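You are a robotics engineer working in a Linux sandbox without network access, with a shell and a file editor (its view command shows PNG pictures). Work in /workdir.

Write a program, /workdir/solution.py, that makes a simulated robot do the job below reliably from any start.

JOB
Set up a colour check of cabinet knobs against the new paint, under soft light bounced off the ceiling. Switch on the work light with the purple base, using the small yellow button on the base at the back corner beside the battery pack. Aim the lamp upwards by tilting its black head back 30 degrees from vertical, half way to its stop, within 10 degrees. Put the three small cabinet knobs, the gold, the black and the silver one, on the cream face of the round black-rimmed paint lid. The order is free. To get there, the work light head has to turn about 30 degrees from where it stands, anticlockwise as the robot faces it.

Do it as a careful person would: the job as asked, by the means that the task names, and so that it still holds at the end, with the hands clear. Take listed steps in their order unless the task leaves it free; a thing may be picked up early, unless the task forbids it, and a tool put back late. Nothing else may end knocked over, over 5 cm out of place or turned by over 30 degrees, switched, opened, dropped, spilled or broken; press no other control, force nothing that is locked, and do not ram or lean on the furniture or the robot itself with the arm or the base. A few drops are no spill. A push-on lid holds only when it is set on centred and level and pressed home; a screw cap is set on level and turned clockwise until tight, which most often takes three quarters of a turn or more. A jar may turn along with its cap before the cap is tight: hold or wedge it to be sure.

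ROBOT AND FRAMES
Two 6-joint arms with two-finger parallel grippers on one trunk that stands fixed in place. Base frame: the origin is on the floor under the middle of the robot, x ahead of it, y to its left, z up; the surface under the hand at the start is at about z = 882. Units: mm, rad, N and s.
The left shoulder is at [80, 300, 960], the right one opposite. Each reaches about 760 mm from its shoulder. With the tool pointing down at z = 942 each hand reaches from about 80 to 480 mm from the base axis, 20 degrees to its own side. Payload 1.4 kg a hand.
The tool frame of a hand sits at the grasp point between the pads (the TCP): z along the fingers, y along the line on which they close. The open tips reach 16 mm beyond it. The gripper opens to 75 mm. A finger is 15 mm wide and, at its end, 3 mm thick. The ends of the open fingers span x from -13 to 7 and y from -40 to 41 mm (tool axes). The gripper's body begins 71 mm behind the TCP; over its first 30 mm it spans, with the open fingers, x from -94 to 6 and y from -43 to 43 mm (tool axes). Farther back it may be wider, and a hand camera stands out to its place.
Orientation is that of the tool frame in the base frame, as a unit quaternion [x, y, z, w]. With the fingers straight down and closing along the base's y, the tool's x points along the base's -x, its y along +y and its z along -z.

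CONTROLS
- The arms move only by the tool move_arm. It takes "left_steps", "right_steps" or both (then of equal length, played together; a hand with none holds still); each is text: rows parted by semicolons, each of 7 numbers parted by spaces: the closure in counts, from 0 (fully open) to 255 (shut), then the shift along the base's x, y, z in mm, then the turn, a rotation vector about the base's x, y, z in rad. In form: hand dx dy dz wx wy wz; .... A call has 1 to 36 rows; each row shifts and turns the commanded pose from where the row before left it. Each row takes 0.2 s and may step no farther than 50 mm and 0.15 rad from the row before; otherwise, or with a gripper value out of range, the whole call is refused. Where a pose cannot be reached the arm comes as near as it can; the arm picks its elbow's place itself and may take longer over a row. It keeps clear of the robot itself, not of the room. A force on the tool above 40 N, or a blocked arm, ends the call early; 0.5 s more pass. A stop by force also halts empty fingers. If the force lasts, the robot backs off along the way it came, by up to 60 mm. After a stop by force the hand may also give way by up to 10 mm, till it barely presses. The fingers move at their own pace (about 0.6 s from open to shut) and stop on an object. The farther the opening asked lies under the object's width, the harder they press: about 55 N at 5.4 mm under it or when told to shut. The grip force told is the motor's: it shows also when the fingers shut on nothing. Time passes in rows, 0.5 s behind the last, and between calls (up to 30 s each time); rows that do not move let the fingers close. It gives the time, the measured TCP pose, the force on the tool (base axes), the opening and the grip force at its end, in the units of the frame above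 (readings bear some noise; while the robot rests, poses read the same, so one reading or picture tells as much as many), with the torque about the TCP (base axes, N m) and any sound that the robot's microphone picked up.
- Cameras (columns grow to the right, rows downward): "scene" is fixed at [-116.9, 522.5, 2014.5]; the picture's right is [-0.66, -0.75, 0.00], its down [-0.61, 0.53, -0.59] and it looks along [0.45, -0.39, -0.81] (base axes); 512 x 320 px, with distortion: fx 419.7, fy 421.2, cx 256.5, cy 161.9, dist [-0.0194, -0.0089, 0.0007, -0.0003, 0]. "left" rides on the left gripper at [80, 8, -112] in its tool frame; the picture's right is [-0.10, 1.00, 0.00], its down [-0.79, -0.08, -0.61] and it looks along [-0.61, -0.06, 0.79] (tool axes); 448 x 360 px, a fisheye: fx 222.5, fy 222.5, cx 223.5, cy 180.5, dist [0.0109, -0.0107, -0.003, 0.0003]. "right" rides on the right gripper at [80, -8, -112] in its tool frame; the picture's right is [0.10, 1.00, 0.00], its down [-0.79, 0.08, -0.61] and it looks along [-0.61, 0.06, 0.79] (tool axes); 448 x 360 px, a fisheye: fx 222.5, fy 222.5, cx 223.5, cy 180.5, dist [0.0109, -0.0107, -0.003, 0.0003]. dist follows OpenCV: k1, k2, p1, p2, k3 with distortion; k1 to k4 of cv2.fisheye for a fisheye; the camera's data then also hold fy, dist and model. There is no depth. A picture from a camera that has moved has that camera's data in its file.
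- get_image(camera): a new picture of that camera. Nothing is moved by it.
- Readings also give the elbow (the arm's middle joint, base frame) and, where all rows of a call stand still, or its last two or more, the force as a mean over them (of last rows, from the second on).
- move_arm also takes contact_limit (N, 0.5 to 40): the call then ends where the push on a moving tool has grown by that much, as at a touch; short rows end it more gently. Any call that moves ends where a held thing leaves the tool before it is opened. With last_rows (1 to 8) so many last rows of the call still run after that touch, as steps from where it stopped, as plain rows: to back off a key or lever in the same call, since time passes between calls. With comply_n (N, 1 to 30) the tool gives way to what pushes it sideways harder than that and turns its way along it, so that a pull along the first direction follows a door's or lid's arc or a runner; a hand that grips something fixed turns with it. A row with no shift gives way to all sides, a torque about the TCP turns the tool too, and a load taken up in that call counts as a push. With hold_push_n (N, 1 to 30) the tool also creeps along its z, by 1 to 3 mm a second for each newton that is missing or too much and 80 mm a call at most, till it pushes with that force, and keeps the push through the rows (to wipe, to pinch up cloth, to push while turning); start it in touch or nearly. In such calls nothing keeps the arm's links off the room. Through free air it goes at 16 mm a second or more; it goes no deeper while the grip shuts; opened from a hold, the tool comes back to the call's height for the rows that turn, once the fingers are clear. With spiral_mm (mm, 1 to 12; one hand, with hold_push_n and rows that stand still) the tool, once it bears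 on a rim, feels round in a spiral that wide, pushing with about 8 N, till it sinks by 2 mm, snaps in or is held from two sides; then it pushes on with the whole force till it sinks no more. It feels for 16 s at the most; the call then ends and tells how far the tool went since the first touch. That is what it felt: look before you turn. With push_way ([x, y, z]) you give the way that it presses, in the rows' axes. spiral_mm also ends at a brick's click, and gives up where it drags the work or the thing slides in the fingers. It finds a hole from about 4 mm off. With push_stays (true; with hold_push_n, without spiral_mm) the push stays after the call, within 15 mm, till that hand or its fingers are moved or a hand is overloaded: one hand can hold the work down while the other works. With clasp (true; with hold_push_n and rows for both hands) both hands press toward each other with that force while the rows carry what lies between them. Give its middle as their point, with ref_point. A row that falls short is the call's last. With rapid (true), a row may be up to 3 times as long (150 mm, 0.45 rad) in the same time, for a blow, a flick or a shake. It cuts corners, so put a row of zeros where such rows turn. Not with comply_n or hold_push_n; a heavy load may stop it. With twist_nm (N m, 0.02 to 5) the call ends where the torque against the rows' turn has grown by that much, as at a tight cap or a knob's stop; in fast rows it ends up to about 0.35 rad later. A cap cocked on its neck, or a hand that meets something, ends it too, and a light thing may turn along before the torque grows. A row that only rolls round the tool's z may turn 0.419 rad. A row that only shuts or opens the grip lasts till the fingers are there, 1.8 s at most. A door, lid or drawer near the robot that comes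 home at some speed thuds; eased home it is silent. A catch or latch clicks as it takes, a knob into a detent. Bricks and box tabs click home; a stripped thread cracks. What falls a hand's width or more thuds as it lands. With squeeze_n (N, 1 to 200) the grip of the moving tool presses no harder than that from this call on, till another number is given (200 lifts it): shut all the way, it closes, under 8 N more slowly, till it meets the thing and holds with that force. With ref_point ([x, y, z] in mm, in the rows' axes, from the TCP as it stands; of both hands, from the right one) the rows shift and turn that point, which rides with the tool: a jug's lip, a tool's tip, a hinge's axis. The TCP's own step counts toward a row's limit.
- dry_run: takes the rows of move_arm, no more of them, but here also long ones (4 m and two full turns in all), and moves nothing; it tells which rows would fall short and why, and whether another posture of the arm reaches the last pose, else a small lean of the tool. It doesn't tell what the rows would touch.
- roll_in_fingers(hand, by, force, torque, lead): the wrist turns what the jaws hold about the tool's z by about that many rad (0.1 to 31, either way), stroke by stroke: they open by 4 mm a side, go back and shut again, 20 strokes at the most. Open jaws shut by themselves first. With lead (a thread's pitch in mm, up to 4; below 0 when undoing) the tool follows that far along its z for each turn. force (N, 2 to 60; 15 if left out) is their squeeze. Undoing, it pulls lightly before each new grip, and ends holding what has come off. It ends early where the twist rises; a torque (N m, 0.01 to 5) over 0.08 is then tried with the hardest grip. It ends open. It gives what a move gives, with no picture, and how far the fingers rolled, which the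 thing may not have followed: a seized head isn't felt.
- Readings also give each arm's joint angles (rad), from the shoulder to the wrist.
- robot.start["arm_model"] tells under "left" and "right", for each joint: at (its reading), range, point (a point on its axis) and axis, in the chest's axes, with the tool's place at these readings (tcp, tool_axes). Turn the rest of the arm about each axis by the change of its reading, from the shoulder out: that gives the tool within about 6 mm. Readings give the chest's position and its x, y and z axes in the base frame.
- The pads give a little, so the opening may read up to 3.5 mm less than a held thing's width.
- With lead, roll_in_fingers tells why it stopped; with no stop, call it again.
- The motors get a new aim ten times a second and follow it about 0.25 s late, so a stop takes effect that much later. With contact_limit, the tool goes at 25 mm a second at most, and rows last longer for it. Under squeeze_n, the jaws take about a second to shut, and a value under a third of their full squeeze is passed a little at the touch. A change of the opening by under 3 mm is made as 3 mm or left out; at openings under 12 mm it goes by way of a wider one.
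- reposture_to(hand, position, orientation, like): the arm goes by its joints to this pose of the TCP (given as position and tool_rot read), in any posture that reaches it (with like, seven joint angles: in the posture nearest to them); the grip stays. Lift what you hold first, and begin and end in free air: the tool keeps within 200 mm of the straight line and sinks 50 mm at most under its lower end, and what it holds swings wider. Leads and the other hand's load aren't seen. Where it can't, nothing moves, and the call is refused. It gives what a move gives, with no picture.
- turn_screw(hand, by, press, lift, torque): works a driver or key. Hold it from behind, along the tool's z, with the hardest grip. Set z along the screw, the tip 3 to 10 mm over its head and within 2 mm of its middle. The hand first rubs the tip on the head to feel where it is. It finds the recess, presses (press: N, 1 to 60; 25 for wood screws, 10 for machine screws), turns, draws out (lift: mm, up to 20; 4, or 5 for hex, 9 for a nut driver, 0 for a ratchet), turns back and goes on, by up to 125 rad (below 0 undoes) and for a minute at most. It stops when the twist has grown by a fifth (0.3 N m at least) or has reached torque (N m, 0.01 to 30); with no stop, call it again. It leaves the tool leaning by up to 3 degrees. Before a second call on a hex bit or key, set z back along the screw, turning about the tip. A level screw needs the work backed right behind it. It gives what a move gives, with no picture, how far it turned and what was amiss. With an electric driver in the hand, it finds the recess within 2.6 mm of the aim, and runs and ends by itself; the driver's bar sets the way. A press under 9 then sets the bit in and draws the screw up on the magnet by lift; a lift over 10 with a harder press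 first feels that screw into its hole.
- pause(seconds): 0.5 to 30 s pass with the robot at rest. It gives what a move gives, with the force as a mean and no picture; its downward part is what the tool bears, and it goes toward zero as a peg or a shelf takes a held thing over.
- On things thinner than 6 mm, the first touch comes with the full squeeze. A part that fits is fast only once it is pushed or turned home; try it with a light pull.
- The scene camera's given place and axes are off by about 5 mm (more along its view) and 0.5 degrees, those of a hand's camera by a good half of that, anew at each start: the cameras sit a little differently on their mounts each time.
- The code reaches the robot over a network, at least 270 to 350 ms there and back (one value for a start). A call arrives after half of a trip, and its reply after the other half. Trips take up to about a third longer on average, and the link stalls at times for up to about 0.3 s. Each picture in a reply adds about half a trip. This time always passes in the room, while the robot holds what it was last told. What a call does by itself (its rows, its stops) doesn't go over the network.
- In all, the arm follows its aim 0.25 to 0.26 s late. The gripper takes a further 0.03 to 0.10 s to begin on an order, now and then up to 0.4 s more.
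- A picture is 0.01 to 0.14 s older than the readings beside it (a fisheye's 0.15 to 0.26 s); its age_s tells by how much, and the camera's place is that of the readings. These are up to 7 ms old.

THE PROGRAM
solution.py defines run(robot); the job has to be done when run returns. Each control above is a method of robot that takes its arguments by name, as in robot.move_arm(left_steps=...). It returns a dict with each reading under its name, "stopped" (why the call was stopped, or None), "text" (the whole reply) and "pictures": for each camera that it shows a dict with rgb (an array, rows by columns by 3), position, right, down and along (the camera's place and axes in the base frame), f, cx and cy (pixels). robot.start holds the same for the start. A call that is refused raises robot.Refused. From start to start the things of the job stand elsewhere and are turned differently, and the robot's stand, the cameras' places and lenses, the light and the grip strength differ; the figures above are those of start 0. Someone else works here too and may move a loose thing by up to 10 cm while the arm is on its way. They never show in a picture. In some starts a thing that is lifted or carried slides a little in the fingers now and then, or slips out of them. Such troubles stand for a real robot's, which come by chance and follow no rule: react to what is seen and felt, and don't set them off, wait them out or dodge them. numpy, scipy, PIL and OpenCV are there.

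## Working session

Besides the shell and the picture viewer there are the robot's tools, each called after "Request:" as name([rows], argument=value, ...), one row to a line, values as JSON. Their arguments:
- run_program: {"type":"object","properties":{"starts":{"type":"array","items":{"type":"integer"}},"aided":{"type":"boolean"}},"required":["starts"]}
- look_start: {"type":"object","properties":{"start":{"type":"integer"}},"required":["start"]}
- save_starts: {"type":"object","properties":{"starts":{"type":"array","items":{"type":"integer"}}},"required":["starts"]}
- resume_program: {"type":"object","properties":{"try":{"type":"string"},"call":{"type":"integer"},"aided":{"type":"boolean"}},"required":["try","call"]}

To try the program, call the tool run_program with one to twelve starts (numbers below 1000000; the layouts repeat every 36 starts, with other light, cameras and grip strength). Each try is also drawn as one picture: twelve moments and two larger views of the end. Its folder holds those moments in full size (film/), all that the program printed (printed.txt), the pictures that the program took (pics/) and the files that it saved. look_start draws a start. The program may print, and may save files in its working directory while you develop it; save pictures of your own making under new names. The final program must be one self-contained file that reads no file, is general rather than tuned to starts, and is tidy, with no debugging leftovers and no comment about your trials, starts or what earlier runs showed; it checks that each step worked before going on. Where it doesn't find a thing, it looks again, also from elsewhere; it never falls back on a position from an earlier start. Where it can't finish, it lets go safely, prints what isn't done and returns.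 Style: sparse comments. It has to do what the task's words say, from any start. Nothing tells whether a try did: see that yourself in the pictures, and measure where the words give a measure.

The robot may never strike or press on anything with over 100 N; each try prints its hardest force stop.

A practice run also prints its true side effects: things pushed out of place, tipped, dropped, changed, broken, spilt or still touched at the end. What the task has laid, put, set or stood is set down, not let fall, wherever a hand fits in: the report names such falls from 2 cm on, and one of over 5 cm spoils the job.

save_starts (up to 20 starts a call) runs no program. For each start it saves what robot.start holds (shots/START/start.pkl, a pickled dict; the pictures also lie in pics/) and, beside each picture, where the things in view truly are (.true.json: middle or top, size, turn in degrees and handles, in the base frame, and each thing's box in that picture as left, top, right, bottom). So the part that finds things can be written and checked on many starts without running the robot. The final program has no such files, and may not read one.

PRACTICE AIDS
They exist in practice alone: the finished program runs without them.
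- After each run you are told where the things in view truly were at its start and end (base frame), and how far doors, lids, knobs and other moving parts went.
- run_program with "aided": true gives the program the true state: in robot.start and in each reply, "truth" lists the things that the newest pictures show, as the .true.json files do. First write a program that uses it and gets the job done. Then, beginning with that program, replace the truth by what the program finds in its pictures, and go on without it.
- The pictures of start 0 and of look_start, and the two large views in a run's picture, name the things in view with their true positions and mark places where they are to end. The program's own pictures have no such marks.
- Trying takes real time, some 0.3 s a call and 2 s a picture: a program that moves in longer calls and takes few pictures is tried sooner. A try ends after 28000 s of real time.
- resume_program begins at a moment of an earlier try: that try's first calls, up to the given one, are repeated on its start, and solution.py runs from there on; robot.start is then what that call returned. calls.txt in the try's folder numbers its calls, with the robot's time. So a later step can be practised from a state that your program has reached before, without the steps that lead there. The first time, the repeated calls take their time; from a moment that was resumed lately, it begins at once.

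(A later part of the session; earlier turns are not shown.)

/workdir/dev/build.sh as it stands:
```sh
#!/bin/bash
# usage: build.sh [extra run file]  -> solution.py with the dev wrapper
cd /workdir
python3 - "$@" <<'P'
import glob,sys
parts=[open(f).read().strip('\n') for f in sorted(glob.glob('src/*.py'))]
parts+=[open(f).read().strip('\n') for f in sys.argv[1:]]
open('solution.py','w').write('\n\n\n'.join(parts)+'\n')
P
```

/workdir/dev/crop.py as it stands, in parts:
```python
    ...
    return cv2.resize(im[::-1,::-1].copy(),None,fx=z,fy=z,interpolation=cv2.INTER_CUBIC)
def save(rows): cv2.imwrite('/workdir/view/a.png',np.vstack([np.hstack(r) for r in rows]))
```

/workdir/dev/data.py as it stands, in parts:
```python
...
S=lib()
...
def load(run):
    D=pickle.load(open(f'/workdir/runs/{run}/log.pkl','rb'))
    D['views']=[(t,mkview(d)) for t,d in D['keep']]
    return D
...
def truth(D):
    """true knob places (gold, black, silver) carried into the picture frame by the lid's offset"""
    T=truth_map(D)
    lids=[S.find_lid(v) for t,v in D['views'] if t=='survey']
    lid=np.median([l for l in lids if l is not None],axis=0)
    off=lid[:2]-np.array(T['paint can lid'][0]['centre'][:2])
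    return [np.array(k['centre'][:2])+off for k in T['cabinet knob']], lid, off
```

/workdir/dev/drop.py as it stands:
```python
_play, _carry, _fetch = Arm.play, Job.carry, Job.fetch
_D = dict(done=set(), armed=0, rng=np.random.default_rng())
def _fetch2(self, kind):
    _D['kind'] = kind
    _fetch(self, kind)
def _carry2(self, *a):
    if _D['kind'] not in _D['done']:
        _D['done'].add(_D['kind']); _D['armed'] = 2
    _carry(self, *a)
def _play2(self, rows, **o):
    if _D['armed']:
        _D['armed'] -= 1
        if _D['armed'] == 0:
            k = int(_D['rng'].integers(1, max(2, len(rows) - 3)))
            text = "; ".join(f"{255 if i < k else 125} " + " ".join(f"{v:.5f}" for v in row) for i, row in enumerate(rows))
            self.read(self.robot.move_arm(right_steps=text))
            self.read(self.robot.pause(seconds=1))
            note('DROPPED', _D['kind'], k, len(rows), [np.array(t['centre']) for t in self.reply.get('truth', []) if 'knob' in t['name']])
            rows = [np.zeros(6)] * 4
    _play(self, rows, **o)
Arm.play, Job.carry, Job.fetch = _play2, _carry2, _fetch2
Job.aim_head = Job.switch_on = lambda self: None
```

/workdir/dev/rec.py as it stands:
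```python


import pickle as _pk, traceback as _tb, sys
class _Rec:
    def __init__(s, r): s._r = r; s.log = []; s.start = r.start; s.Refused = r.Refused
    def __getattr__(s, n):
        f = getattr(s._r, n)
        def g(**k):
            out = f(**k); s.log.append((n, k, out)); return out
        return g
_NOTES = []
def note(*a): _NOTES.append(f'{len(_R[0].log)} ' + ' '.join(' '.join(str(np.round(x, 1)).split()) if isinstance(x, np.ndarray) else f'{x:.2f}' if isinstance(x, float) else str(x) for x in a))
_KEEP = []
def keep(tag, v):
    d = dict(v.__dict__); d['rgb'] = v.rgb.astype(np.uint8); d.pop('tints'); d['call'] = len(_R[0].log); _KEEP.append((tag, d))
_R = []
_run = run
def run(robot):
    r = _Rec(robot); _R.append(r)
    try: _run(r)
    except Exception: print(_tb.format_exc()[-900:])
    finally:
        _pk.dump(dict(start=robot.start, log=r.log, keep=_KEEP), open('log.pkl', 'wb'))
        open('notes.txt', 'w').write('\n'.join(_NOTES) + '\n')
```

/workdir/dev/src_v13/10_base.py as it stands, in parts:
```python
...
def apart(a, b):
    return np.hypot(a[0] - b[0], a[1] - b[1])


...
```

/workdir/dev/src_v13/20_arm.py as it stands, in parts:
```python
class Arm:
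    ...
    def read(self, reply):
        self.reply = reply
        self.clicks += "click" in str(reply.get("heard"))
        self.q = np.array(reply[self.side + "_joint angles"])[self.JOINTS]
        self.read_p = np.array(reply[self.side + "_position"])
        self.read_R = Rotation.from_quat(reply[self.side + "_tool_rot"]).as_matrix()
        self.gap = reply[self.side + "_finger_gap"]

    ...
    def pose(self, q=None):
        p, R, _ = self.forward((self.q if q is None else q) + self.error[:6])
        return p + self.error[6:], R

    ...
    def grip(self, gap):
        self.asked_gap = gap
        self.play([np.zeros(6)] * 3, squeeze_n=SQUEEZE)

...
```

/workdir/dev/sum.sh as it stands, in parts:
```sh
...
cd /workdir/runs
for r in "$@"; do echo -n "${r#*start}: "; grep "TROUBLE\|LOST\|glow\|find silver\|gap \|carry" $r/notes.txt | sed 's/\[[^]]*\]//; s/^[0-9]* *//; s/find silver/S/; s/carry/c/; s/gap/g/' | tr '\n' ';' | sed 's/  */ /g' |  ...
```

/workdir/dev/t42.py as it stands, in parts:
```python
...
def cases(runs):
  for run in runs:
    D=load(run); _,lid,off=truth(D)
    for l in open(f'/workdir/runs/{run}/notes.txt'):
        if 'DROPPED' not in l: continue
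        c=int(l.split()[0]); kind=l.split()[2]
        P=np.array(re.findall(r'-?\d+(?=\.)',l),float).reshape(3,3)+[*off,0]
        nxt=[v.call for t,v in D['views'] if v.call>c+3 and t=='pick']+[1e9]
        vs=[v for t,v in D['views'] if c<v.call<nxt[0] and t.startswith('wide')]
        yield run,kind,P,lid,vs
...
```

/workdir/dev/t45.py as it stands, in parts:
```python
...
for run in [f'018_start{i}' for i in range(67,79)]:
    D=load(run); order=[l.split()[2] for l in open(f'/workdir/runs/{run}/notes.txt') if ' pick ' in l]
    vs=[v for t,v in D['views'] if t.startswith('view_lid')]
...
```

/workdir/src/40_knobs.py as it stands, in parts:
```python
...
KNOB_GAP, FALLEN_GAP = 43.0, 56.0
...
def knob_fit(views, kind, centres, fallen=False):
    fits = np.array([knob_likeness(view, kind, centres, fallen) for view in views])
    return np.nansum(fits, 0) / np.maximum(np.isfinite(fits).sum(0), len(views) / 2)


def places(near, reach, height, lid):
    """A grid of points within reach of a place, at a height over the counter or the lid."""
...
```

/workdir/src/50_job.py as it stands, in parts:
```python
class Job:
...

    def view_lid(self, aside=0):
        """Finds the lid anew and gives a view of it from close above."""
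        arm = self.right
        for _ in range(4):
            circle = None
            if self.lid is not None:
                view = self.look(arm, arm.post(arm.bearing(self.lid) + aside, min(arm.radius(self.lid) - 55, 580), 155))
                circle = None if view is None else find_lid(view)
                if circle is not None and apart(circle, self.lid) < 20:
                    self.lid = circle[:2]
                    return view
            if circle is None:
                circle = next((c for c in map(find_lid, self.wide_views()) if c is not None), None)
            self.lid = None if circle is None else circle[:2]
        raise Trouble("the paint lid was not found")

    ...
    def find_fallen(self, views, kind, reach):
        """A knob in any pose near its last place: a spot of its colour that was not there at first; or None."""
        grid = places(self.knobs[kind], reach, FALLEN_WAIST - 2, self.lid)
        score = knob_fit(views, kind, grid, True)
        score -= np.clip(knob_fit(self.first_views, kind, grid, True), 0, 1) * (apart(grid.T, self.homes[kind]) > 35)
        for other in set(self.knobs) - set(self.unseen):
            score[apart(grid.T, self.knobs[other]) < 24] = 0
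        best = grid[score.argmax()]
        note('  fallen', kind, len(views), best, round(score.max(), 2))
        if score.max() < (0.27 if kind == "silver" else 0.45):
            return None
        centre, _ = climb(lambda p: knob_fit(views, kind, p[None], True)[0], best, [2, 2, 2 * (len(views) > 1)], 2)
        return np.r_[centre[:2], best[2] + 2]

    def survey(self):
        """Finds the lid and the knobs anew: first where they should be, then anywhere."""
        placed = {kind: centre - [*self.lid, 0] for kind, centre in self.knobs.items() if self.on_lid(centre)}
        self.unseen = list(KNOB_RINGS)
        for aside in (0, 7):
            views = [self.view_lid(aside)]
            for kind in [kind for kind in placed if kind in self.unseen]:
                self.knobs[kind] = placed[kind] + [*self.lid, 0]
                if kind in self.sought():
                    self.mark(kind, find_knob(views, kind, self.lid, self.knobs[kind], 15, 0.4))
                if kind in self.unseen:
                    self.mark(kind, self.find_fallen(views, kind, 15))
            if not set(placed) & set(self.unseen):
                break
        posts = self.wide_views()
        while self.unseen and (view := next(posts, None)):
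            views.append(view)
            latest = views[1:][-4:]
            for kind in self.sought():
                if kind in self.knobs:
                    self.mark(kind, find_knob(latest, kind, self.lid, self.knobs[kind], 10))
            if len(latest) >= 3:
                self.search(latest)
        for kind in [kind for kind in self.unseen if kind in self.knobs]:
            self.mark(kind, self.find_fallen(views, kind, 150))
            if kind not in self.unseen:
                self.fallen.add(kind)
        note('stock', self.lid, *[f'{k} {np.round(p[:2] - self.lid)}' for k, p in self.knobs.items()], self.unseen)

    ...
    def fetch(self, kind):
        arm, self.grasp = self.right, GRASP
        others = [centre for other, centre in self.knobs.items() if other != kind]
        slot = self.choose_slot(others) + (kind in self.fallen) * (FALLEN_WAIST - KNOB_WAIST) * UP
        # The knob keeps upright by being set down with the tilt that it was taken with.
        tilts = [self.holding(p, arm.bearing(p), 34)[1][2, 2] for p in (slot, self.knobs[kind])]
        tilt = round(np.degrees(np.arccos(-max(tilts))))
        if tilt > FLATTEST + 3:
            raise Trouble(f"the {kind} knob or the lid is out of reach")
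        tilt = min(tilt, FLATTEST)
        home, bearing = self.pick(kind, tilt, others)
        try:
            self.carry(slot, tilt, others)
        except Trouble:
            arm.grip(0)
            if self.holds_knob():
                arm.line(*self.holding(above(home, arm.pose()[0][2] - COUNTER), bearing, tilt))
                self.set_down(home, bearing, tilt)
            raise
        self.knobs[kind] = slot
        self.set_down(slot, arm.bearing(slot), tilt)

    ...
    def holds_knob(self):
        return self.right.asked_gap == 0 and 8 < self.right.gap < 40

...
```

```bash
cd /workdir/runs; for s in 13 35 2; do echo == $s; grep -v "down \|calibrate\|  find " 021_start$s/notes.txt | sed 's/array//g' | cut -c1-170 | tail -n +$([ $s = 2 ] && echo 1 || echo 22); done
```

```text
== 13
150   fallen silver 8 [ 475.7 -121.5 931. ] 0.72
150 stock [634.5 -62. ] gold [-14.  28.] black [-226.  220.] silver [-160.  -58.] []
162 pick silver tilt 43 aside 0 miss [-1.2 -0.1 -0.8]
163 gap 27.90
167 carry 16 [-0.5 0.1 66.4] 27.90
174 let go [637.1 -78.6 940.4]
180   fallen gold 1 [620.5 -34.1 938. ] 0.85
180   fallen silver 1 [632.9 -77.9 938. ] 0.45
184 stock [634.6 -62. ] gold [-15.  28.] black [-227.  220.] silver [ -2. -16.] []
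196 pick black tilt 34 aside 0 miss [-0. -1.1 -0. ]
197 gap 29.00
200 DROPPED black 11 23 [([625., -41., 936.]), ([419.,  -3., 929.]), ([639., -89., 936.])]
203 carry 34 [-0.9 0.4 66.4] 0.00
204 TROUBLE the knob slipped
204 let go [ 534.9 -104.2 977.4]
210   fallen gold 1 [619.9 -34.1 938. ] 0.85
210   fallen silver 1 [632.8 -77.9 938. ] 0.39
232   fallen black 8 [569.9 -9.2 931. ] 0.14
232 stock [634.5 -62. ] gold [-14.  27.] black [-100.  -42.] silver [ -1. -15.] ['black']
== 35
158 DROPPED silver 4 17 [([ 625., -131.,  936.]), ([410.,  36., 929.]), ([ 451., -165.,  929.])]
161 carry 16 [-1. -0.8 66. ] 0.00
162 TROUBLE the knob slipped
162 let go [ 576. -200.5 973.7]
168   fallen gold 1 [ 619.6 -137.8 938. ] 0.83
168   fallen silver 1 [ 566. -210.5 938. ] 0.01
173   fallen silver 1 [ 570.8 -210. 938. ] 0.00
195   fallen silver 8 [ 445.8 -170. 931. ] 0.45
195 stock [ 625.7 -177. ] gold [-6. 39.] black [-223.  210.] silver [-179.   11.] []
206 pick silver tilt 38 aside 0 miss [1.1 0.8 0.7]
207 gap 20.40
211 carry 16 [-0.7 -1.2 66. ] 20.40
220 let go [ 636. -190.4 940.5]
226   fallen gold 1 [ 620.7 -136.7 938. ] 0.83
226   fallen silver 1 [ 637.1 -195.1 938. ] 0.39
230 stock [ 626.8 -180.9] gold [-6. 43.] black [-224.  213.] silver [  9. -15.] []
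242 pick black tilt 34 aside 0 miss [ 0.6 -0.5 0.4]
243 gap 29.20
246 DROPPED black 1 21 [([ 626., -132.,  936.]), ([445.,  -9., 929.]), ([ 638., -189.,  936.])]
249 carry 16 [-1. -0.3 66. ] 0.00
250 TROUBLE the knob slipped
250 let go [ 529.7 -192.8 977.5]
256   fallen gold 1 [ 620.8 -138.3 938. ] 0.84
256   fallen silver 1 [ 636.1 -196.1 938. ] 0.39
279   fallen black 8 [ 634.7 -262.8 931. ] 0.18
279 stock [ 626.9 -181. ] gold [-6. 43.] black [-97. -12.] silver [ 10. -15.] ['black']
== 2
32 pick gold tilt 42 aside 0 miss [-1.1 -0.1 -0. ]
33 gap 29.20
36 DROPPED gold 4 13 [([ 479., -120.,  929.]), ([433., -16., 929.]), ([ 419., -132.,  929.])]
39 carry 16 [-0.3 -0. 66. ] 0.90
40 TROUBLE the knob slipped
40 let go [569.6 -96.2 972.7]
68   fallen gold 8 [ 474.6 -106.2 931. ] 0.89
68 stock [ 630.9 -109. ] gold [-156.    2.] black [-203.  106.] silver [-216.   -9.] []
81 pick gold tilt 42 aside 0 miss [-3.4 0.1 -3.4]
82 gap 29.00
86 carry 16 [-1.3 -0.3 66. ] 29.00
93 let go [623.3 -78.5 940.5]
99   fallen gold 1 [622.2 -76.3 938. ] 0.84
103 stock [ 630.7 -108.9] gold [-9. 33.] black [-203.  106.] silver [-216.   -9.] []
115 pick silver tilt 42 aside 0 miss [ 0.5 0.1 -0.6]
116 gap 29.20
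119 DROPPED silver 5 19 [([630., -89., 936.]), ([433., -16., 929.]), ([ 217., -326.,   14.])]
122 carry 16 [-0.5 -0.8 66.2] 0.00
123 TROUBLE the knob slipped
123 let go [ 581.7 -136.8 972.1]
129   fallen gold 1 [621.9 -76. 938. ] 0.84
129   fallen silver 1 [ 566.8 -137. 938. ] 0.00
134   fallen silver 1 [ 566.5 -136.5 938. ] 0.00
157   fallen silver 8 [651.5 -66.5 938. ] 0.14
157 stock [ 630.6 -108.5] gold [-7. 30.] black [-202.  106.] silver [-49. -28.] ['silver']
169 pick black tilt 37 aside 0 miss [-1.9 0.8 -2.2]
170 gap 29.00
173 DROPPED black 8 17 [([630., -89., 936.]), ([ 601., -172.,  936.]), ([ 217., -326.,   14.])]
176 carry 34 [-0.4 -1.2 66.4] 0.00
177 TROUBLE the knob slipped
177 let go [ 559.4 -144.6 990.9]
181   fallen gold 1 [623.8 -79.6 938. ] 0.83
181   fallen silver 1 [ 566.9 -137. 938. ] 0.00
186   fallen silver 1 [ 596.7 -136.5 938. ] 0.00
208   fallen black 8 [ 589.4 -159.6 938. ] 0.58
208   fallen silver 8 [651.7 -71.5 938. ] 0.15
208 stock [ 630.8 -108.6] gold [-8. 30.] black [-34. -52.] silver [-49. -28.] ['silver']
220 pick black tilt 37 aside -35 miss [-1.8 -0.2 -1.9]
221 gap 27.60
225 carry 34 [ 0.9 4.8 66.2] 27.60
232 let go [ 618.1 -130.2 940. ]
238   fallen gold 1 [624.2 -74. 938. ] 0.82
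238   fallen black 1 [ 611.2 -134.1 938. ] 1.00
238   fallen silver 1 [ 568.1 -131.4 938. ] 0.00
243   fallen silver 1 [ 568.1 -130.9 938. ] 0.00
265   fallen silver 8 [ 563.1 -220.9 931. ] 0.27
265 stock [ 632.1 -103. ] gold [-5. 32.] black [-21. -29.] silver [ -68. -118.] []
277 pick silver tilt 34 aside 0 miss [-0.5 1.1 1.1]
278 gap 5.50
278 TROUBLE the silver knob was missed
278 let go [ 561.8 -221.3 932.7]
285   fallen gold 1 [627.2 -71.8 938. ] 0.83
285   fallen black 1 [ 611.2 -132.4 938. ] 1.00
307   fallen silver 8 [ 521.8 -221.3 931. ] 0.44
307 stock [ 632.1 -103.3] gold [-5. 32.] black [-21. -29.] silver [-109. -118.] []
319 pick silver tilt 34 aside 0 miss [-2.8 -0.4 -2.8]
320 gap 5.50
320 TROUBLE the silver knob was missed
320 let go [ 519.4 -221.3 936. ]
327   fallen gold 1 [626.8 -71.8 938. ] 0.84
327   fallen black 1 [ 611.3 -132.4 938. ] 1.00
349   fallen silver 8 [ 574.4 -306.3 931. ] 0.19
349 stock [ 632.2 -103.3] gold [-5. 32.] black [-21. -29.] silver [-113. -118.] ['silver']
```

```bash
cd /workdir; python3 - <<'P'
p='src/50_job.py'; s=open(p).read()
s=s.replace('''        if self.holds_knob():
            arm.grip(KNOB_GAP)
        p, R = arm.pose()
''','''        if arm.asked_gap == 0:
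            arm.grip(KNOB_GAP)
        p, R = arm.pose()
''')
s=s.replace("(0.27 if kind","(0.32 if kind").replace("self.find_fallen(views, kind, 150)","self.find_fallen(views, kind, 250)")
open(p,'w').write(s)
P
cd dev; cat > t46.py <<'P'
from data import *
import re,time
np.set_printoptions(precision=0,suppress=True,linewidth=220)
K=['gold','black','silver']
for run in sys.argv[1:]:
    D=load(run); homes,lid,off=truth(D); old=[v for t,v in D['views'] if t=='survey']
    for l in open(f'/workdir/runs/{run}/notes.txt'):
        if 'DROPPED' not in l: continue
        c=int(l.split()[0]); kind=l.split()[2]
        P=np.array(re.findall(r'-?\d+(?=\.)',l),float).reshape(3,3)+[*off,0]
        nxt=[v.call for t,v in D['views'] if v.call>c+3 and t=='pick']+[1e9]
        vs=[v for t,v in D['views'] if c<v.call<nxt[0] and t.startswith('view_lid')][-1:]+[v for t,v in D['views'] if c<v.call<nxt[0] and t.startswith('wide')]
        true=P[K.index(kind)]; t0=time.time()
        g=S.places(lid[:2]-[60,10],250,16,lid)
        s=S.knob_fit(vs,kind,g,True)-np.clip(S.knob_fit(old,kind,g,True),0,1)*(S.apart(g.T,homes[K.index(kind)])>35)
        for k,p in zip(K,P):
            if k!=kind: s[S.apart(g.T,p)<24]=0
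        near=S.apart(g.T,true)<30
        print(run[9:],kind,len(vs),true,f'true {s[near].max() if near.any() else 0:.2f} false {s[~near].max():.2f}',g[~near][s[~near].argmax()][:2]-lid[:2],f'{time.time()-t0:.1f}s')
P
python3 t46.py 021_start{9,13,20,35,2,27} 019_start{9,13,20,35}
```

```text
9 gold 8 [ 447. -105.  929.] true 0.92 false 0.06 [-130. -115.] 1.4s
9 silver 8 [ 545. -147.  929.] true 0.68 false 0.13 [ -30. -200.] 1.4s
9 black 8 [569. -61. 929.] true 0.67 false 0.20 [-270.   40.] 1.4s
13 gold 8 [499. -73. 929.] true 0.87 false 0.05 [ -95. -100.] 1.4s
13 silver 8 [ 473. -121.  929.] true 0.74 false 0.15 [40.  0.] 1.3s
13 black 8 [418.   8. 929.] true 0.84 false 0.19 [175.  75.] 1.3s
20 gold 8 [ 509. -114.  929.] true 0.91 false 0.15 [-190. -125.] 1.2s
20 silver 8 [ 510. -237.  929.] true 0.80 false 0.24 [ -85. -225.] 1.3s
20 black 8 [ 461. -146.  929.] true 0.95 false 0.18 [-270.  100.] 1.4s
35 gold 8 [ 443. -119.  929.] true 0.78 false 0.04 [-90. -95.] 1.4s
35 silver 8 [ 441. -171.  929.] true 0.45 false 0.24 [-145. -245.] 1.5s
35 black 8 [435. -15. 929.] true 0.83 false 0.18 [-270.   80.] 1.4s
2 gold 8 [ 474. -107.  929.] true 0.88 false 0.09 [-100. -105.] 1.3s
2 silver 8 [ 212. -313.   14.] true 0.00 false 0.19 [ -50. -200.] 1.4s
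2 black 8 [ 596. -159.  936.] true 0.58 false 0.13 [-40. 165.] 1.3s
27 gold 8 [ 510. -161.  929.] true 0.97 false 0.16 [-190. -175.] 1.3s
27 silver 8 [ 545. -215.  929.] true 0.67 false 0.17 [ -65. -255.] 1.4s
27 black 8 [ 170. -204.   14.] true 0.00 false 0.16 [-280.   -5.] 1.3s
9 gold 4 [512. -94. 929.] true 0.76 false 0.09 [-285.   95.] 0.9s
9 silver 8 [ 555. -209.  929.] true 0.36 false 0.20 [ -35. -105.] 1.3s
9 black 8 [ 622. -166.  936.] true 0.70 false 0.20 [-270.   40.] 1.3s
13 gold 4 [544. -12. 929.] true 0.88 false 0.07 [-305.  -20.] 0.9s
13 silver 8 [457. -70. 929.] true 0.56 false 0.09 [15. 35.] 1.3s
13 black 8 [500. -70. 929.] true 0.70 false 0.25 [-195.  -25.] 1.3s
20 gold 4 [ 513. -136.  929.] true 0.93 false 0.08 [-275.  115.] 0.8s
20 silver 8 [ 411. -215.  932.] true 0.39 false 0.24 [ -70. -225.] 1.4s
20 black 8 [ 416. -168.  929.] true 0.73 false 0.14 [-285.  -75.] 1.3s
35 gold 4 [ 503. -121.  929.] true 0.89 false 0.08 [-280.  105.] 0.8s
35 silver 8 [ 528. -227.  929.] true 0.38 false 0.24 [-145. -245.] 1.5s
35 black 8 [481. -84. 929.] true 0.90 false 0.21 [-270.   -5.] 1.5s
```

```bash
cd /workdir; dev/build.sh dev/drop.py dev/rec.py
```

```text
(no output)
```

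Request:
run_program(starts=[13,35,6,28], aided=true)

```text
start 13: the program ran to its end; ended at 1106 s after 528 calls; force stops 0; side effects: none; picture: runs/022_start13/film.png
truly, at the start (base frame, mm): work light button middle [553.0, 262.0, 948.0], slid to -0.0 (shut 0.0, open 3.0); work light head middle [609.0, 141.0, 1030.0], turned to 0.0 degrees (shut 0.0, open 60.0); cabinet knob middle [517.0, -15.0, 929.0], turned -97.0 degrees; paint can lid middle [635.0, -72.0, 918.0], turned -90.0 degrees; cabinet knob middle [411.0, 146.0, 929.0], turned -46.0 degrees; cabinet knob middle [406.0, -69.0, 929.0], turned 65.0 degrees; dishwasher rinse button middle [388.0, -275.0, 755.0], slid to -0.0 (shut 0.0, open 3.0); dishwasher start button middle [388.0, -335.0, 755.0], slid to -0.0 (shut 0.0, open 3.0); dishwasher cancel button middle [388.0, -395.0, 755.0], slid to -0.0 (shut 0.0, open 3.0); flat screwdriver middle [529.0, -172.0, 929.0], turned 18.0 degrees; paint brush middle [498.0, -455.0, 959.0], turned -170.0 degrees; battery pack middle [545.0, 205.0, 968.0], turned 45.0 degrees; work light middle [570.0, 180.0, 980.0], turned 45.0 degrees; painting set box middle [555.0, -500.0, 949.0], turned -169.0 degrees; cardboard insert middle [555.0, -500.0, 935.0], turned -169.0 degrees; roller cover middle [502.0, -541.0, 982.0], turned -162.0 degrees
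truly, at the end (base frame, mm): work light button middle [553.0, 262.0, 948.0], slid to -0.0 (shut 0.0, open 3.0); work light head middle [609.0, 141.0, 1030.0], turned to 0.0 degrees (shut 0.0, open 60.0); cabinet knob middle [624.0, -43.0, 936.0], turned 6.0 degrees; paint can lid middle [635.0, -72.0, 918.0], turned -90.0 degrees; cabinet knob middle [526.0, -14.0, 929.0], turned -37.0 degrees; cabinet knob middle [636.0, -93.0, 936.0], turned 0.0 degrees; paint brush middle [498.0, -455.0, 959.0], turned -170.0 degrees; roller cover middle [502.0, -541.0, 982.0], turned -162.0 degrees; plaster flake middle [287.0, -702.0, 916.0], turned -40.0 degrees; cardboard insert middle [555.0, -500.0, 935.0], turned -169.0 degrees; painting set box middle [555.0, -500.0, 949.0], turned -169.0 degrees; dishwasher cancel button middle [388.0, -395.0, 755.0], slid to -0.0 (shut 0.0, open 3.0); crumpled shrink wrap middle [410.0, -716.0, 929.0], its own corners [[324.0, -655.0, 921.0], [352.0, -790.0, 923.0], [479.0, -769.0, 917.0], [462.0, -651.0, 915.0]], 47% lying open; flat screwdriver middle [529.0, -172.0, 929.0], turned 18.0 degrees; dishwasher start button middle [388.0, -335.0, 755.0], slid to -0.0 (shut 0.0, open 3.0); dishwasher rinse button middle [388.0, -275.0, 755.0], slid to -0.0 (shut 0.0, open 3.0)
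truly, parts that move: work light button slides from 0 (shut) to 3 (open) mm: -0 at the start, -0 to -0 on the way, -0 at the end; work light head turns from 0 (shut) to 60 (open) degrees: 0 at the start, 0 to 0 on the way, 0 at the end; dishwasher rinse button slides from 0 (shut) to 3 (open) mm: -0 at the start, -0 to -0 on the way, -0 at the end; dishwasher start button slides from 0 (shut) to 3 (open) mm: -0 at the start, -0 to -0 on the way, -0 at the end; dishwasher cancel button slides from 0 (shut) to 3 (open) mm: -0 at the start, -0 to -0 on the way, -0 at the end; peninsula top drawer slides from 0 (shut) to 400 (open) mm: 0 at the start, 0 to 0 on the way, 0 at the end
Looking again: the knob slipped
Looking again: the knob slipped
Looking again: the knob slipped
Looking again: the lid is not where it was
Looking again: the lid is not where it was
Looking again: the lid is not where it was
Looking again: the lid is not where it was
Looking again: the lid is not where it was
Not done, knobs onto the lid: not seen on the lid: black

start 35: the program ran to its end; ended at 761 s after 367 calls; force stops 0; side effects: none; picture: runs/022_start35/film.png
truly, at the start (base frame, mm): work light button middle [553.0, 162.0, 948.0], slid to -0.0 (shut 0.0, open 3.0); work light head middle [609.0, 41.0, 1030.0], turned to 0.0 degrees (shut 0.0, open 60.0); cabinet knob middle [478.0, -92.0, 929.0], turned 145.0 degrees; paint can lid middle [635.0, -172.0, 918.0], turned -90.0 degrees; cabinet knob middle [410.0, 36.0, 929.0], turned -149.0 degrees; cabinet knob middle [421.0, -149.0, 929.0], turned 96.0 degrees; flat screwdriver middle [529.0, -272.0, 929.0], turned 18.0 degrees; dishwasher start button middle [388.0, -435.0, 755.0], slid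 to -0.0 (shut 0.0, open 3.0); dishwasher cancel button middle [388.0, -495.0, 755.0], slid to -0.0 (shut 0.0, open 3.0); peninsula top drawer middle [605.0, 326.0, 774.0], slid to 0.0 (shut 0.0, open 400.0); battery pack middle [545.0, 105.0, 968.0], turned 45.0 degrees; terry rag middle [540.0, 514.0, 927.0], its own corners [[456.0, 551.0, 922.0], [426.0, 508.0, 925.0], [596.0, 510.0, 933.0], [644.0, 563.0, 919.0]], 35% lying open; paint brush middle [498.0, -555.0, 959.0], turned -170.0 degrees; work light middle [570.0, 80.0, 980.0], turned 45.0 degrees; painting set box middle [555.0, -600.0, 949.0], turned -169.0 degrees; cardboard insert middle [555.0, -600.0, 935.0], turned -169.0 degrees
truly, at the end (base frame, mm): work light button middle [553.0, 162.0, 948.0], slid to -0.0 (shut 0.0, open 3.0); work light head middle [609.0, 41.0, 1030.0], turned to 0.0 degrees (shut 0.0, open 60.0); cabinet knob middle [636.0, -144.0, 936.0], turned 80.0 degrees; paint can lid middle [636.0, -173.0, 918.0], turned -90.0 degrees; cabinet knob middle [595.0, -171.0, 936.0], turned -142.0 degrees; cabinet knob middle [647.0, -190.0, 939.0], turned -100.0 degrees; paint brush middle [498.0, -555.0, 959.0], turned -170.0 degrees; flat screwdriver middle [529.0, -272.0, 929.0], turned 18.0 degrees; roller cover middle [502.0, -641.0, 982.0], turned -162.0 degrees; dishwasher start button middle [388.0, -435.0, 755.0], slid to -0.0 (shut 0.0, open 3.0); dishwasher rinse button middle [388.0, -375.0, 755.0], slid to -0.0 (shut 0.0, open 3.0); cardboard insert middle [555.0, -600.0, 935.0], turned -169.0 degrees; painting set box middle [555.0, -600.0, 949.0], turned -169.0 degrees; terry rag middle [540.0, 514.0, 927.0], its own corners [[456.0, 551.0, 922.0], [426.0, 508.0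, 925.0], [596.0, 510.0, 933.0], [644.0, 563.0, 919.0]], 35% lying open; plaster flake middle [287.0, -802.0, 916.0], turned -40.0 degrees; paint pail middle [695.0, -325.0, 998.0], turned -90.0 degrees
truly, parts that move: work light button slides from 0 (shut) to 3 (open) mm: -0 at the start, -0 to -0 on the way, -0 at the end; work light head turns from 0 (shut) to 60 (open) degrees: 0 at the start, 0 to 0 on the way, 0 at the end; dishwasher start button slides from 0 (shut) to 3 (open) mm: -0 at the start, -0 to -0 on the way, -0 at the end; dishwasher cancel button slides from 0 (shut) to 3 (open) mm: -0 at the start, -0 to -0 on the way, -0 at the end; peninsula top drawer slides from 0 (shut) to 400 (open) mm: 0 at the start, 0 to 0 on the way, 0 at the end; dishwasher door turns from 0 (shut) to 88 (open) degrees: -0 at the start, -0 to -0 on the way, -0 at the end; dishwasher rinse button slides from 0 (shut) to 3 (open) mm: -0 at the start, -0 to -0 on the way, -0 at the end
Looking again: the knob slipped
Looking again: the knob slipped
Looking again: the knob slipped
Looking again: the lid is not where it was
Not done, knobs onto the lid: not seen on the lid: silver

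start 6: the program ran to its end; ended at 700 s after 338 calls; force stops 0; side effects: none; picture: runs/022_start6/film.png
truly, at the start (base frame, mm): work light button middle [553.0, 162.0, 948.0], slid to -0.0 (shut 0.0, open 3.0); work light head middle [609.0, 41.0, 1030.0], turned to 0.0 degrees (shut 0.0, open 60.0); cabinet knob middle [488.0, -126.0, 929.0], turned 97.0 degrees; paint can lid middle [635.0, -172.0, 918.0], turned -90.0 degrees; cabinet knob middle [410.0, -104.0, 929.0], turned 33.0 degrees; cabinet knob middle [421.0, -169.0, 929.0], turned -160.0 degrees; dishwasher rinse button middle [388.0, -375.0, 755.0], slid to -0.0 (shut 0.0, open 3.0); flat screwdriver middle [529.0, -272.0, 929.0], turned 18.0 degrees; dishwasher start button middle [388.0, -435.0, 755.0], slid to -0.0 (shut 0.0, open 3.0); dishwasher cancel button middle [388.0, -495.0, 755.0], slid to -0.0 (shut 0.0, open 3.0); terry rag middle [540.0, 514.0, 927.0], its own corners [[456.0, 551.0, 922.0], [426.0, 508.0, 925.0], [596.0, 510.0, 933.0], [644.0, 563.0, 919.0]], 35% lying open; peninsula top drawer middle [605.0, 326.0, 774.0], slid to 0.0 (shut 0.0, open 400.0); battery pack middle [545.0, 105.0, 968.0], turned 45.0 degrees; paint brush middle [498.0, -555.0, 959.0], turned -170.0 degrees; work light middle [570.0, 80.0, 980.0], turned 45.0 degrees; painting set box middle [555.0, -600.0, 949.0], turned -169.0 degrees
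truly, at the end (base frame, mm): work light button middle [553.0, 162.0, 948.0], slid to -0.0 (shut 0.0, open 3.0); work light head middle [609.0, 41.0, 1030.0], turned to 0.0 degrees (shut 0.0, open 60.0); cabinet knob middle [646.0, -136.0, 936.0], turned 87.0 degrees; paint can lid middle [635.0, -172.0, 918.0], turned -90.0 degrees; cabinet knob middle [599.0, -174.0, 936.0], turned 19.0 degrees; cabinet knob middle [635.0, -185.0, 936.0], turned 157.0 degrees; paint brush middle [498.0, -555.0, 959.0], turned -170.0 degrees; flat screwdriver middle [529.0, -272.0, 929.0], turned 18.0 degrees; roller cover middle [502.0, -641.0, 982.0], turned -162.0 degrees; dishwasher rinse button middle [388.0, -375.0, 755.0], slid to -0.0 (shut 0.0, open 3.0); cardboard insert middle [555.0, -600.0, 935.0], turned -169.0 degrees; painting set box middle [555.0, -600.0, 949.0], turned -169.0 degrees; terry rag middle [540.0, 514.0, 927.0], its own corners [[456.0, 551.0, 922.0], [426.0, 508.0, 925.0], [596.0, 510.0, 933.0], [644.0, 563.0, 919.0]], 35% lying open; plaster flake middle [287.0, -802.0, 916.0], turned -40.0 degrees
truly, parts that move: work light button slides from 0 (shut) to 3 (open) mm: -0 at the start, -0 to -0 on the way, -0 at the end; work light head turns from 0 (shut) to 60 (open) degrees: 0 at the start, 0 to 0 on the way, 0 at the end; dishwasher rinse button slides from 0 (shut) to 3 (open) mm: -0 at the start, -0 to -0 on the way, -0 at the end; dishwasher start button slides from 0 (shut) to 3 (open) mm: -0 at the start, -0 to -0 on the way, -0 at the end; dishwasher cancel button slides from 0 (shut) to 3 (open) mm: -0 at the start, -0 to -0 on the way, -0 at the end; peninsula top drawer slides from 0 (shut) to 400 (open) mm: 0 at the start, 0 to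 0 on the way, 0 at the end
Looking again: the knob slipped
Looking again: the knob slipped
Looking again: the right arm was stopped: stopped in row 1 (right hand): the held thing left the tool; the commanded pose is now the measured one
Looking again: the right arm was stopped: stopped in row 3 (right hand): the held thing left the tool; the commanded pose is now the measured one
Looking again: the knob slipped
Not done, knobs onto the lid: not seen on the lid: silver

start 28: the program ran to its end; ended at 543 s after 268 calls; force stops 0; side effects: none; picture: runs/022_start28/film.png
truly, at the start (base frame, mm): work light button middle [553.0, 112.0, 948.0], slid to -0.0 (shut 0.0, open 3.0); work light head middle [609.0, -9.0, 1030.0], turned to 0.0 degrees (shut 0.0, open 60.0); cabinet knob middle [529.0, -161.0, 929.0], turned -172.0 degrees; paint can lid middle [635.0, -222.0, 918.0], turned -90.0 degrees; cabinet knob middle [482.0, -109.0, 929.0], turned -108.0 degrees; cabinet knob middle [445.0, -177.0, 929.0], turned 149.0 degrees; flat screwdriver middle [529.0, -322.0, 929.0], turned 18.0 degrees; dishwasher rinse button middle [388.0, -425.0, 755.0], slid to -0.0 (shut 0.0, open 3.0); dishwasher start button middle [388.0, -485.0, 755.0], slid to -0.0 (shut 0.0, open 3.0); dishwasher cancel button middle [388.0, -545.0, 755.0], slid to -0.0 (shut 0.0, open 3.0); terry rag middle [540.0, 464.0, 927.0], its own corners [[456.0, 501.0, 922.0], [426.0, 458.0, 925.0], [596.0, 460.0, 933.0], [644.0, 513.0, 919.0]], 35% lying open; peninsula top drawer middle [605.0, 276.0, 774.0], slid to 0.0 (shut 0.0, open 400.0); battery pack middle [545.0, 55.0, 968.0], turned 45.0 degrees; paint brush middle [498.0, -605.0, 959.0], turned -170.0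 degrees; work light middle [570.0, 30.0, 980.0], turned 45.0 degrees; small terry rag middle [690.0, 401.0, 929.0], its own corners [[719.0, 498.0, 921.0], [686.0, 490.0, 933.0], [666.0, 315.0, 925.0], [719.0, 301.0, 918.0]], 33% lying open
truly, at the end (base frame, mm): work light button middle [553.0, 112.0, 948.0], slid to -0.0 (shut 0.0, open 3.0); work light head middle [609.0, -9.0, 1030.0], turned to 0.0 degrees (shut 0.0, open 60.0); cabinet knob middle [643.0, -191.0, 936.0], turned -150.0 degrees; paint can lid middle [635.0, -222.0, 918.0], turned -90.0 degrees; cabinet knob middle [646.0, -239.0, 936.0], turned -142.0 degrees; cabinet knob middle [597.0, -218.0, 935.0], turned 151.0 degrees; flat screwdriver middle [529.0, -322.0, 929.0], turned 18.0 degrees; paint brush middle [498.0, -605.0, 959.0], turned -170.0 degrees; dishwasher rinse button middle [388.0, -425.0, 755.0], slid to -0.0 (shut 0.0, open 3.0); roller cover middle [502.0, -691.0, 982.0], turned -162.0 degrees; terry rag middle [540.0, 464.0, 927.0], its own corners [[456.0, 501.0, 922.0], [426.0, 458.0, 925.0], [596.0, 460.0, 933.0], [644.0, 513.0, 919.0]], 35% lying open; cardboard insert middle [555.0, -650.0, 935.0], turned -169.0 degrees; painting set box middle [555.0, -650.0, 949.0], turned -169.0 degrees; paint pail middle [695.0, -375.0, 998.0], turned -90.0 degrees
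truly, parts that move: work light button slides from 0 (shut) to 3 (open) mm: -0 at the start, -0 to -0 on the way, -0 at the end; work light head turns from 0 (shut) to 60 (open) degrees: 0 at the start, 0 to 0 on the way, 0 at the end; dishwasher rinse button slides from 0 (shut) to 3 (open) mm: -0 at the start, -0 to -0 on the way, -0 at the end; dishwasher start button slides from 0 (shut) to 3 (open) mm: -0 at the start, -0 to -0 on the way, -0 at the end; dishwasher cancel button slides from 0 (shut) to 3 (open) mm: -0 at the start, -0 to -0 on the way, -0 at the end; peninsula top drawer slides from 0 (shut) to 400 (open) mm: 0 at the start, 0 to 0 on the way, 0 at the end; dishwasher door turns from 0 (shut) to 88 (open) degrees: -0 at the start, -0 to -0 on the way, -0 at the end
Looking again: the knob slipped
Looking again: the knob slipped
Looking again: the knob slipped
```

```bash
cd /workdir/runs; echo 13; grep "carry\|TROUBLE" 022_start13/notes.txt | cut -c1-100 | tail -12; echo 35;  grep -v "down \|calibrate\|  find \|fallen gold\|fallen black" 022_start35/notes.txt | sed 's/array//g' | cut -c1-150 | tail -n +12; echo 6; grep -v "down \|calibrate\|  find \|fallen gold\|fallen black" 022_start6/notes.txt | sed 's/array//g' | cut -c1-150 | tail -n +12; cd ../dev; python3 - <<'P'
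from data import *
for r in ('022_start13','022_start35','022_start6'):
    D=load(r); print(r,[(i,v.call) for i,(t,v) in enumerate(D['views']) if t=='carry'], [(i,v.call) for i,(t,v) in enumerate(D['views']) if t=='view_lid'])
P
```

```text
13
208 carry 16 [-0.9 0.7 66.6] 0.10
209 TROUBLE the knob slipped
255 carry 16 None 29.00
267 TROUBLE the lid is not where it was
312 carry 16 None 29.30
324 TROUBLE the lid is not where it was
369 carry 16 None 29.10
381 TROUBLE the lid is not where it was
426 carry 16 None 28.80
439 TROUBLE the lid is not where it was
484 carry 16 None 29.10
496 TROUBLE the lid is not where it was
35
103 stock [ 625.9 -177.7] gold [-3. 30.] black [-224.  210.] silver [-212.   26.] []
114 pick silver tilt 39 aside 0 miss [-1.3 -0.4 -1.1]
115 gap 29.10
118 DROPPED silver 1 17 [([ 635., -143.,  935.]), ([410.,  36., 929.]), ([ 421., -183.,  932.])]
121 carry 16 [-0.9 -0.8 66. ] 0.00
122 TROUBLE the knob slipped
123 let go [ 574.6 -202.2 976.5]
129   fallen silver 1 [ 564.6 -202.3 938. ] 0.01
134   fallen silver 1 [ 559.4 -201.7 938. ] 0.00
156   fallen silver 8 [ 419.4 -191.7 931. ] 0.46
156 stock [ 625.8 -177.2] gold [-2. 30.] black [-223.  210.] silver [-208.  -14.] []
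167 pick silver tilt 38 aside 0 miss [-0.7 -0.5 -0.1]
168 gap 34.10
172 carry 16 [-0.8 -1.2 66.1] 33.90
180 let go [ 634.4 -193.7 940.1]
186   fallen silver 1 [ 640.4 -200.5 938. ] 0.33
190 stock [ 626.6 -179. ] gold [-5. 30.] black [-224.  211.] silver [ 15. -21.] []
202 pick black tilt 34 aside 0 miss [1.8 0.1 1.1]
203 gap 29.20
206 DROPPED black 3 21 [([ 636., -144.,  935.]), ([472., -40., 929.]), ([ 647., -190.,  939.])]
209 carry 16 [-1.3 -0.4 65.9] 0.00
210 TROUBLE the knob slipped
211 let go [ 525. -190.9 975.6]
218   fallen silver 1 [ 646.4 -199.6 938. ] 0.29
223   fallen silver 1 [ 646.3 -204.1 938. ] 0.31
246   fallen silver 8 [ 646.3 -199.1 938. ] 0.21
246 stock [ 626.6 -178.6] gold [-5. 30.] black [-158.  137.] silver [ 15. -21.] ['silver']
258 pick black tilt 34 aside 0 miss [-0.9 0.4 -2.3]
259 gap 29.10
263 carry 16 None 29.00
271 let go [466. -43.4 936. ]
274 TROUBLE the lid is not where it was
274 let go [ 414.8 -74.6 1069. ]
279   fallen silver 1 [ 646.3 -199.5 938. ] 0.22
284   fallen silver 1 [ 646.2 -199. 938. ] 0.31
306   fallen silver 8 [ 646.2 -204. 938. ] 0.22
306 stock [ 626.5 -178.5] gold [-4. 30.] black [-156.  137.] silver [ 15. -21.] ['silver']
319 pick black tilt 34 aside 0 miss [-3.3 0.5 -3.6]
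320 gap 29.10
324 carry 34 [-0.6 -0.8 66.4] 29.10
330 let go [ 586.5 -177.3 946.4]
336   fallen silver 1 [ 646.4 -199.5 938. ] 0.26
341   fallen silver 1 [ 651.3 -204. 938. ] 0.24
363   fallen silver 8 [ 526.3 -419. 931. ] 0.19
363 stock [ 626.6 -178.5] gold [-4. 30.] black [-35.   4.] silver [ 15. -21.] ['silver']
6
102 stock [ 642.1 -175.6] gold [ 5. 33.] black [-226.   66.] silver [-213.    2.] []
113 pick silver tilt 40 aside 0 miss [-0.5 -0.4 -0.6]
114 gap 28.80
117 DROPPED silver 6 17 [([ 646., -136.,  936.]), ([ 410., -104.,  929.]), ([ 505., -228.,  929.])]
120 carry 16 [-1. -0.6 66.1] 0.00
121 TROUBLE the knob slipped
122 let go [ 593.3 -201.2 973.2]
128   fallen silver 1 [ 583.7 -210.5 938. ] 0.01
133   fallen silver 1 [ 583.3 -199.9 938. ] 0.00
156   fallen silver 8 [ 518.3 -229.9 931. ] 0.68
156 stock [ 641.8 -175. ] gold [ 5. 33.] black [-226.   65.] silver [-125.  -56.] []
168 pick silver tilt 39 aside 0 miss [0.7 0.3 1.2]
169 TROUBLE the right arm was stopped: stopped in row 1 (right hand): the held thing left the tool; the commanded pose is now the measured one
170 let go [ 515.6 -231.2 935.1]
199   fallen silver 8 [ 510.6 -231.2 931. ] 0.71
199 stock [ 642.2 -175.6] gold [ 6. 34.] black [-227.   66.] silver [-132.  -56.] []
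211 pick silver tilt 39 aside 0 miss [-0.7 0.4 -0. ]
212 gap 28.00
216 carry 16 [-1. -0.2 66.1] 28.00
221 TROUBLE the right arm was stopped: stopped in row 3 (right hand): the held thing left the tool; the commanded pose is now the measured one
222 let go [ 652.8 -190.5 942.3]
228   fallen silver 1 [ 651.6 -185.7 938. ] 0.34
232 stock [ 641.9 -175.7] gold [ 6. 34.] black [-226.   66.] silver [  8. -10.] []
243 pick black tilt 34 aside 0 miss [ 0.1 -0.2 0. ]
244 gap 29.30
247 DROPPED black 5 14 [([ 646., -136.,  936.]), ([ 456., -138.,  929.]), ([ 635., -185.,  936.])]
250 carry 34 [-1. 0.1 66.4] 0.80
251 TROUBLE the knob slipped
252 let go [ 545.8 -183. 992.3]
256   fallen silver 1 [ 640.1 -185.5 938. ] 0.35
278 stock [ 641.9 -175.6] gold [ 5. 34.] black [-183.   33.] silver [ -2. -10.] []
289 pick black tilt 34 aside 0 miss [-1.2 -0.2 -0.3]
290 gap 29.00
294 carry 34 [-0.5 0.2 66.6] 29.00
300 let go [ 600.1 -180. 942. ]
306   fallen silver 1 [ 639.7 -186. 938. ] 0.19
312   fallen silver 1 [ 639.4 -185.6 938. ] 0.22
334   fallen silver 8 [ 879.4 -135.6 931. ] 0.16
334 stock [ 641.7 -175.1] gold [ 5. 33.] black [-36.  -6.] silver [ -2. -10.] ['silver']
022_start13 [(7, 39), (18, 89), (23, 124), (34, 172), (39, 208), (50, 255), (61, 312), (72, 369), (83, 426), (94, 484)] [(8, 48), (19, 101), (24, 132), (35, 185), (40, 216), (51, 273), (62, 330), (73, 387), (84, 445), (95, 502)]
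022_start35 [(7, 38), (18, 85), (23, 121), (35, 172), (40, 209), (52, 263), (64, 324)] [(8, 46), (19, 99), (24, 129), (25, 134), (36, 186), (41, 218), (42, 223), (53, 279), (54, 284), (65, 336), (66, 341)]
022_start6 [(7, 38), (18, 85), (23, 120), (45, 216), (50, 250), (61, 294)] [(8, 46), (19, 98), (24, 128), (25, 133), (35, 177), (46, 228), (51, 256), (62, 306), (63, 312)]
```

```bash
cd /workdir/dev; python3 - <<'P'
from data import *
import cv2
ims=[]
for r,i in (('022_start13',50),('022_start13',39),('022_start35',52),('022_start35',64),('022_start35',65),('022_start6',62)):
    v=load(r)['views'][i][1]
    im=v.rgb.astype(np.uint8)[...,::-1].copy(); im[v.free==0]//=2
    im=cv2.resize(im[:290][::-1,::-1],None,fx=1.2,fy=1.2,interpolation=cv2.INTER_CUBIC); cv2.putText(im,f'{r} {i}',(5,20),0,0.6,(0,255,255),2); ims.append(im)
cv2.imwrite('/workdir/view/a.png',np.vstack([np.hstack(ims[:3]),np.hstack(ims[3:])]))
P
```

```text
(no output)
```

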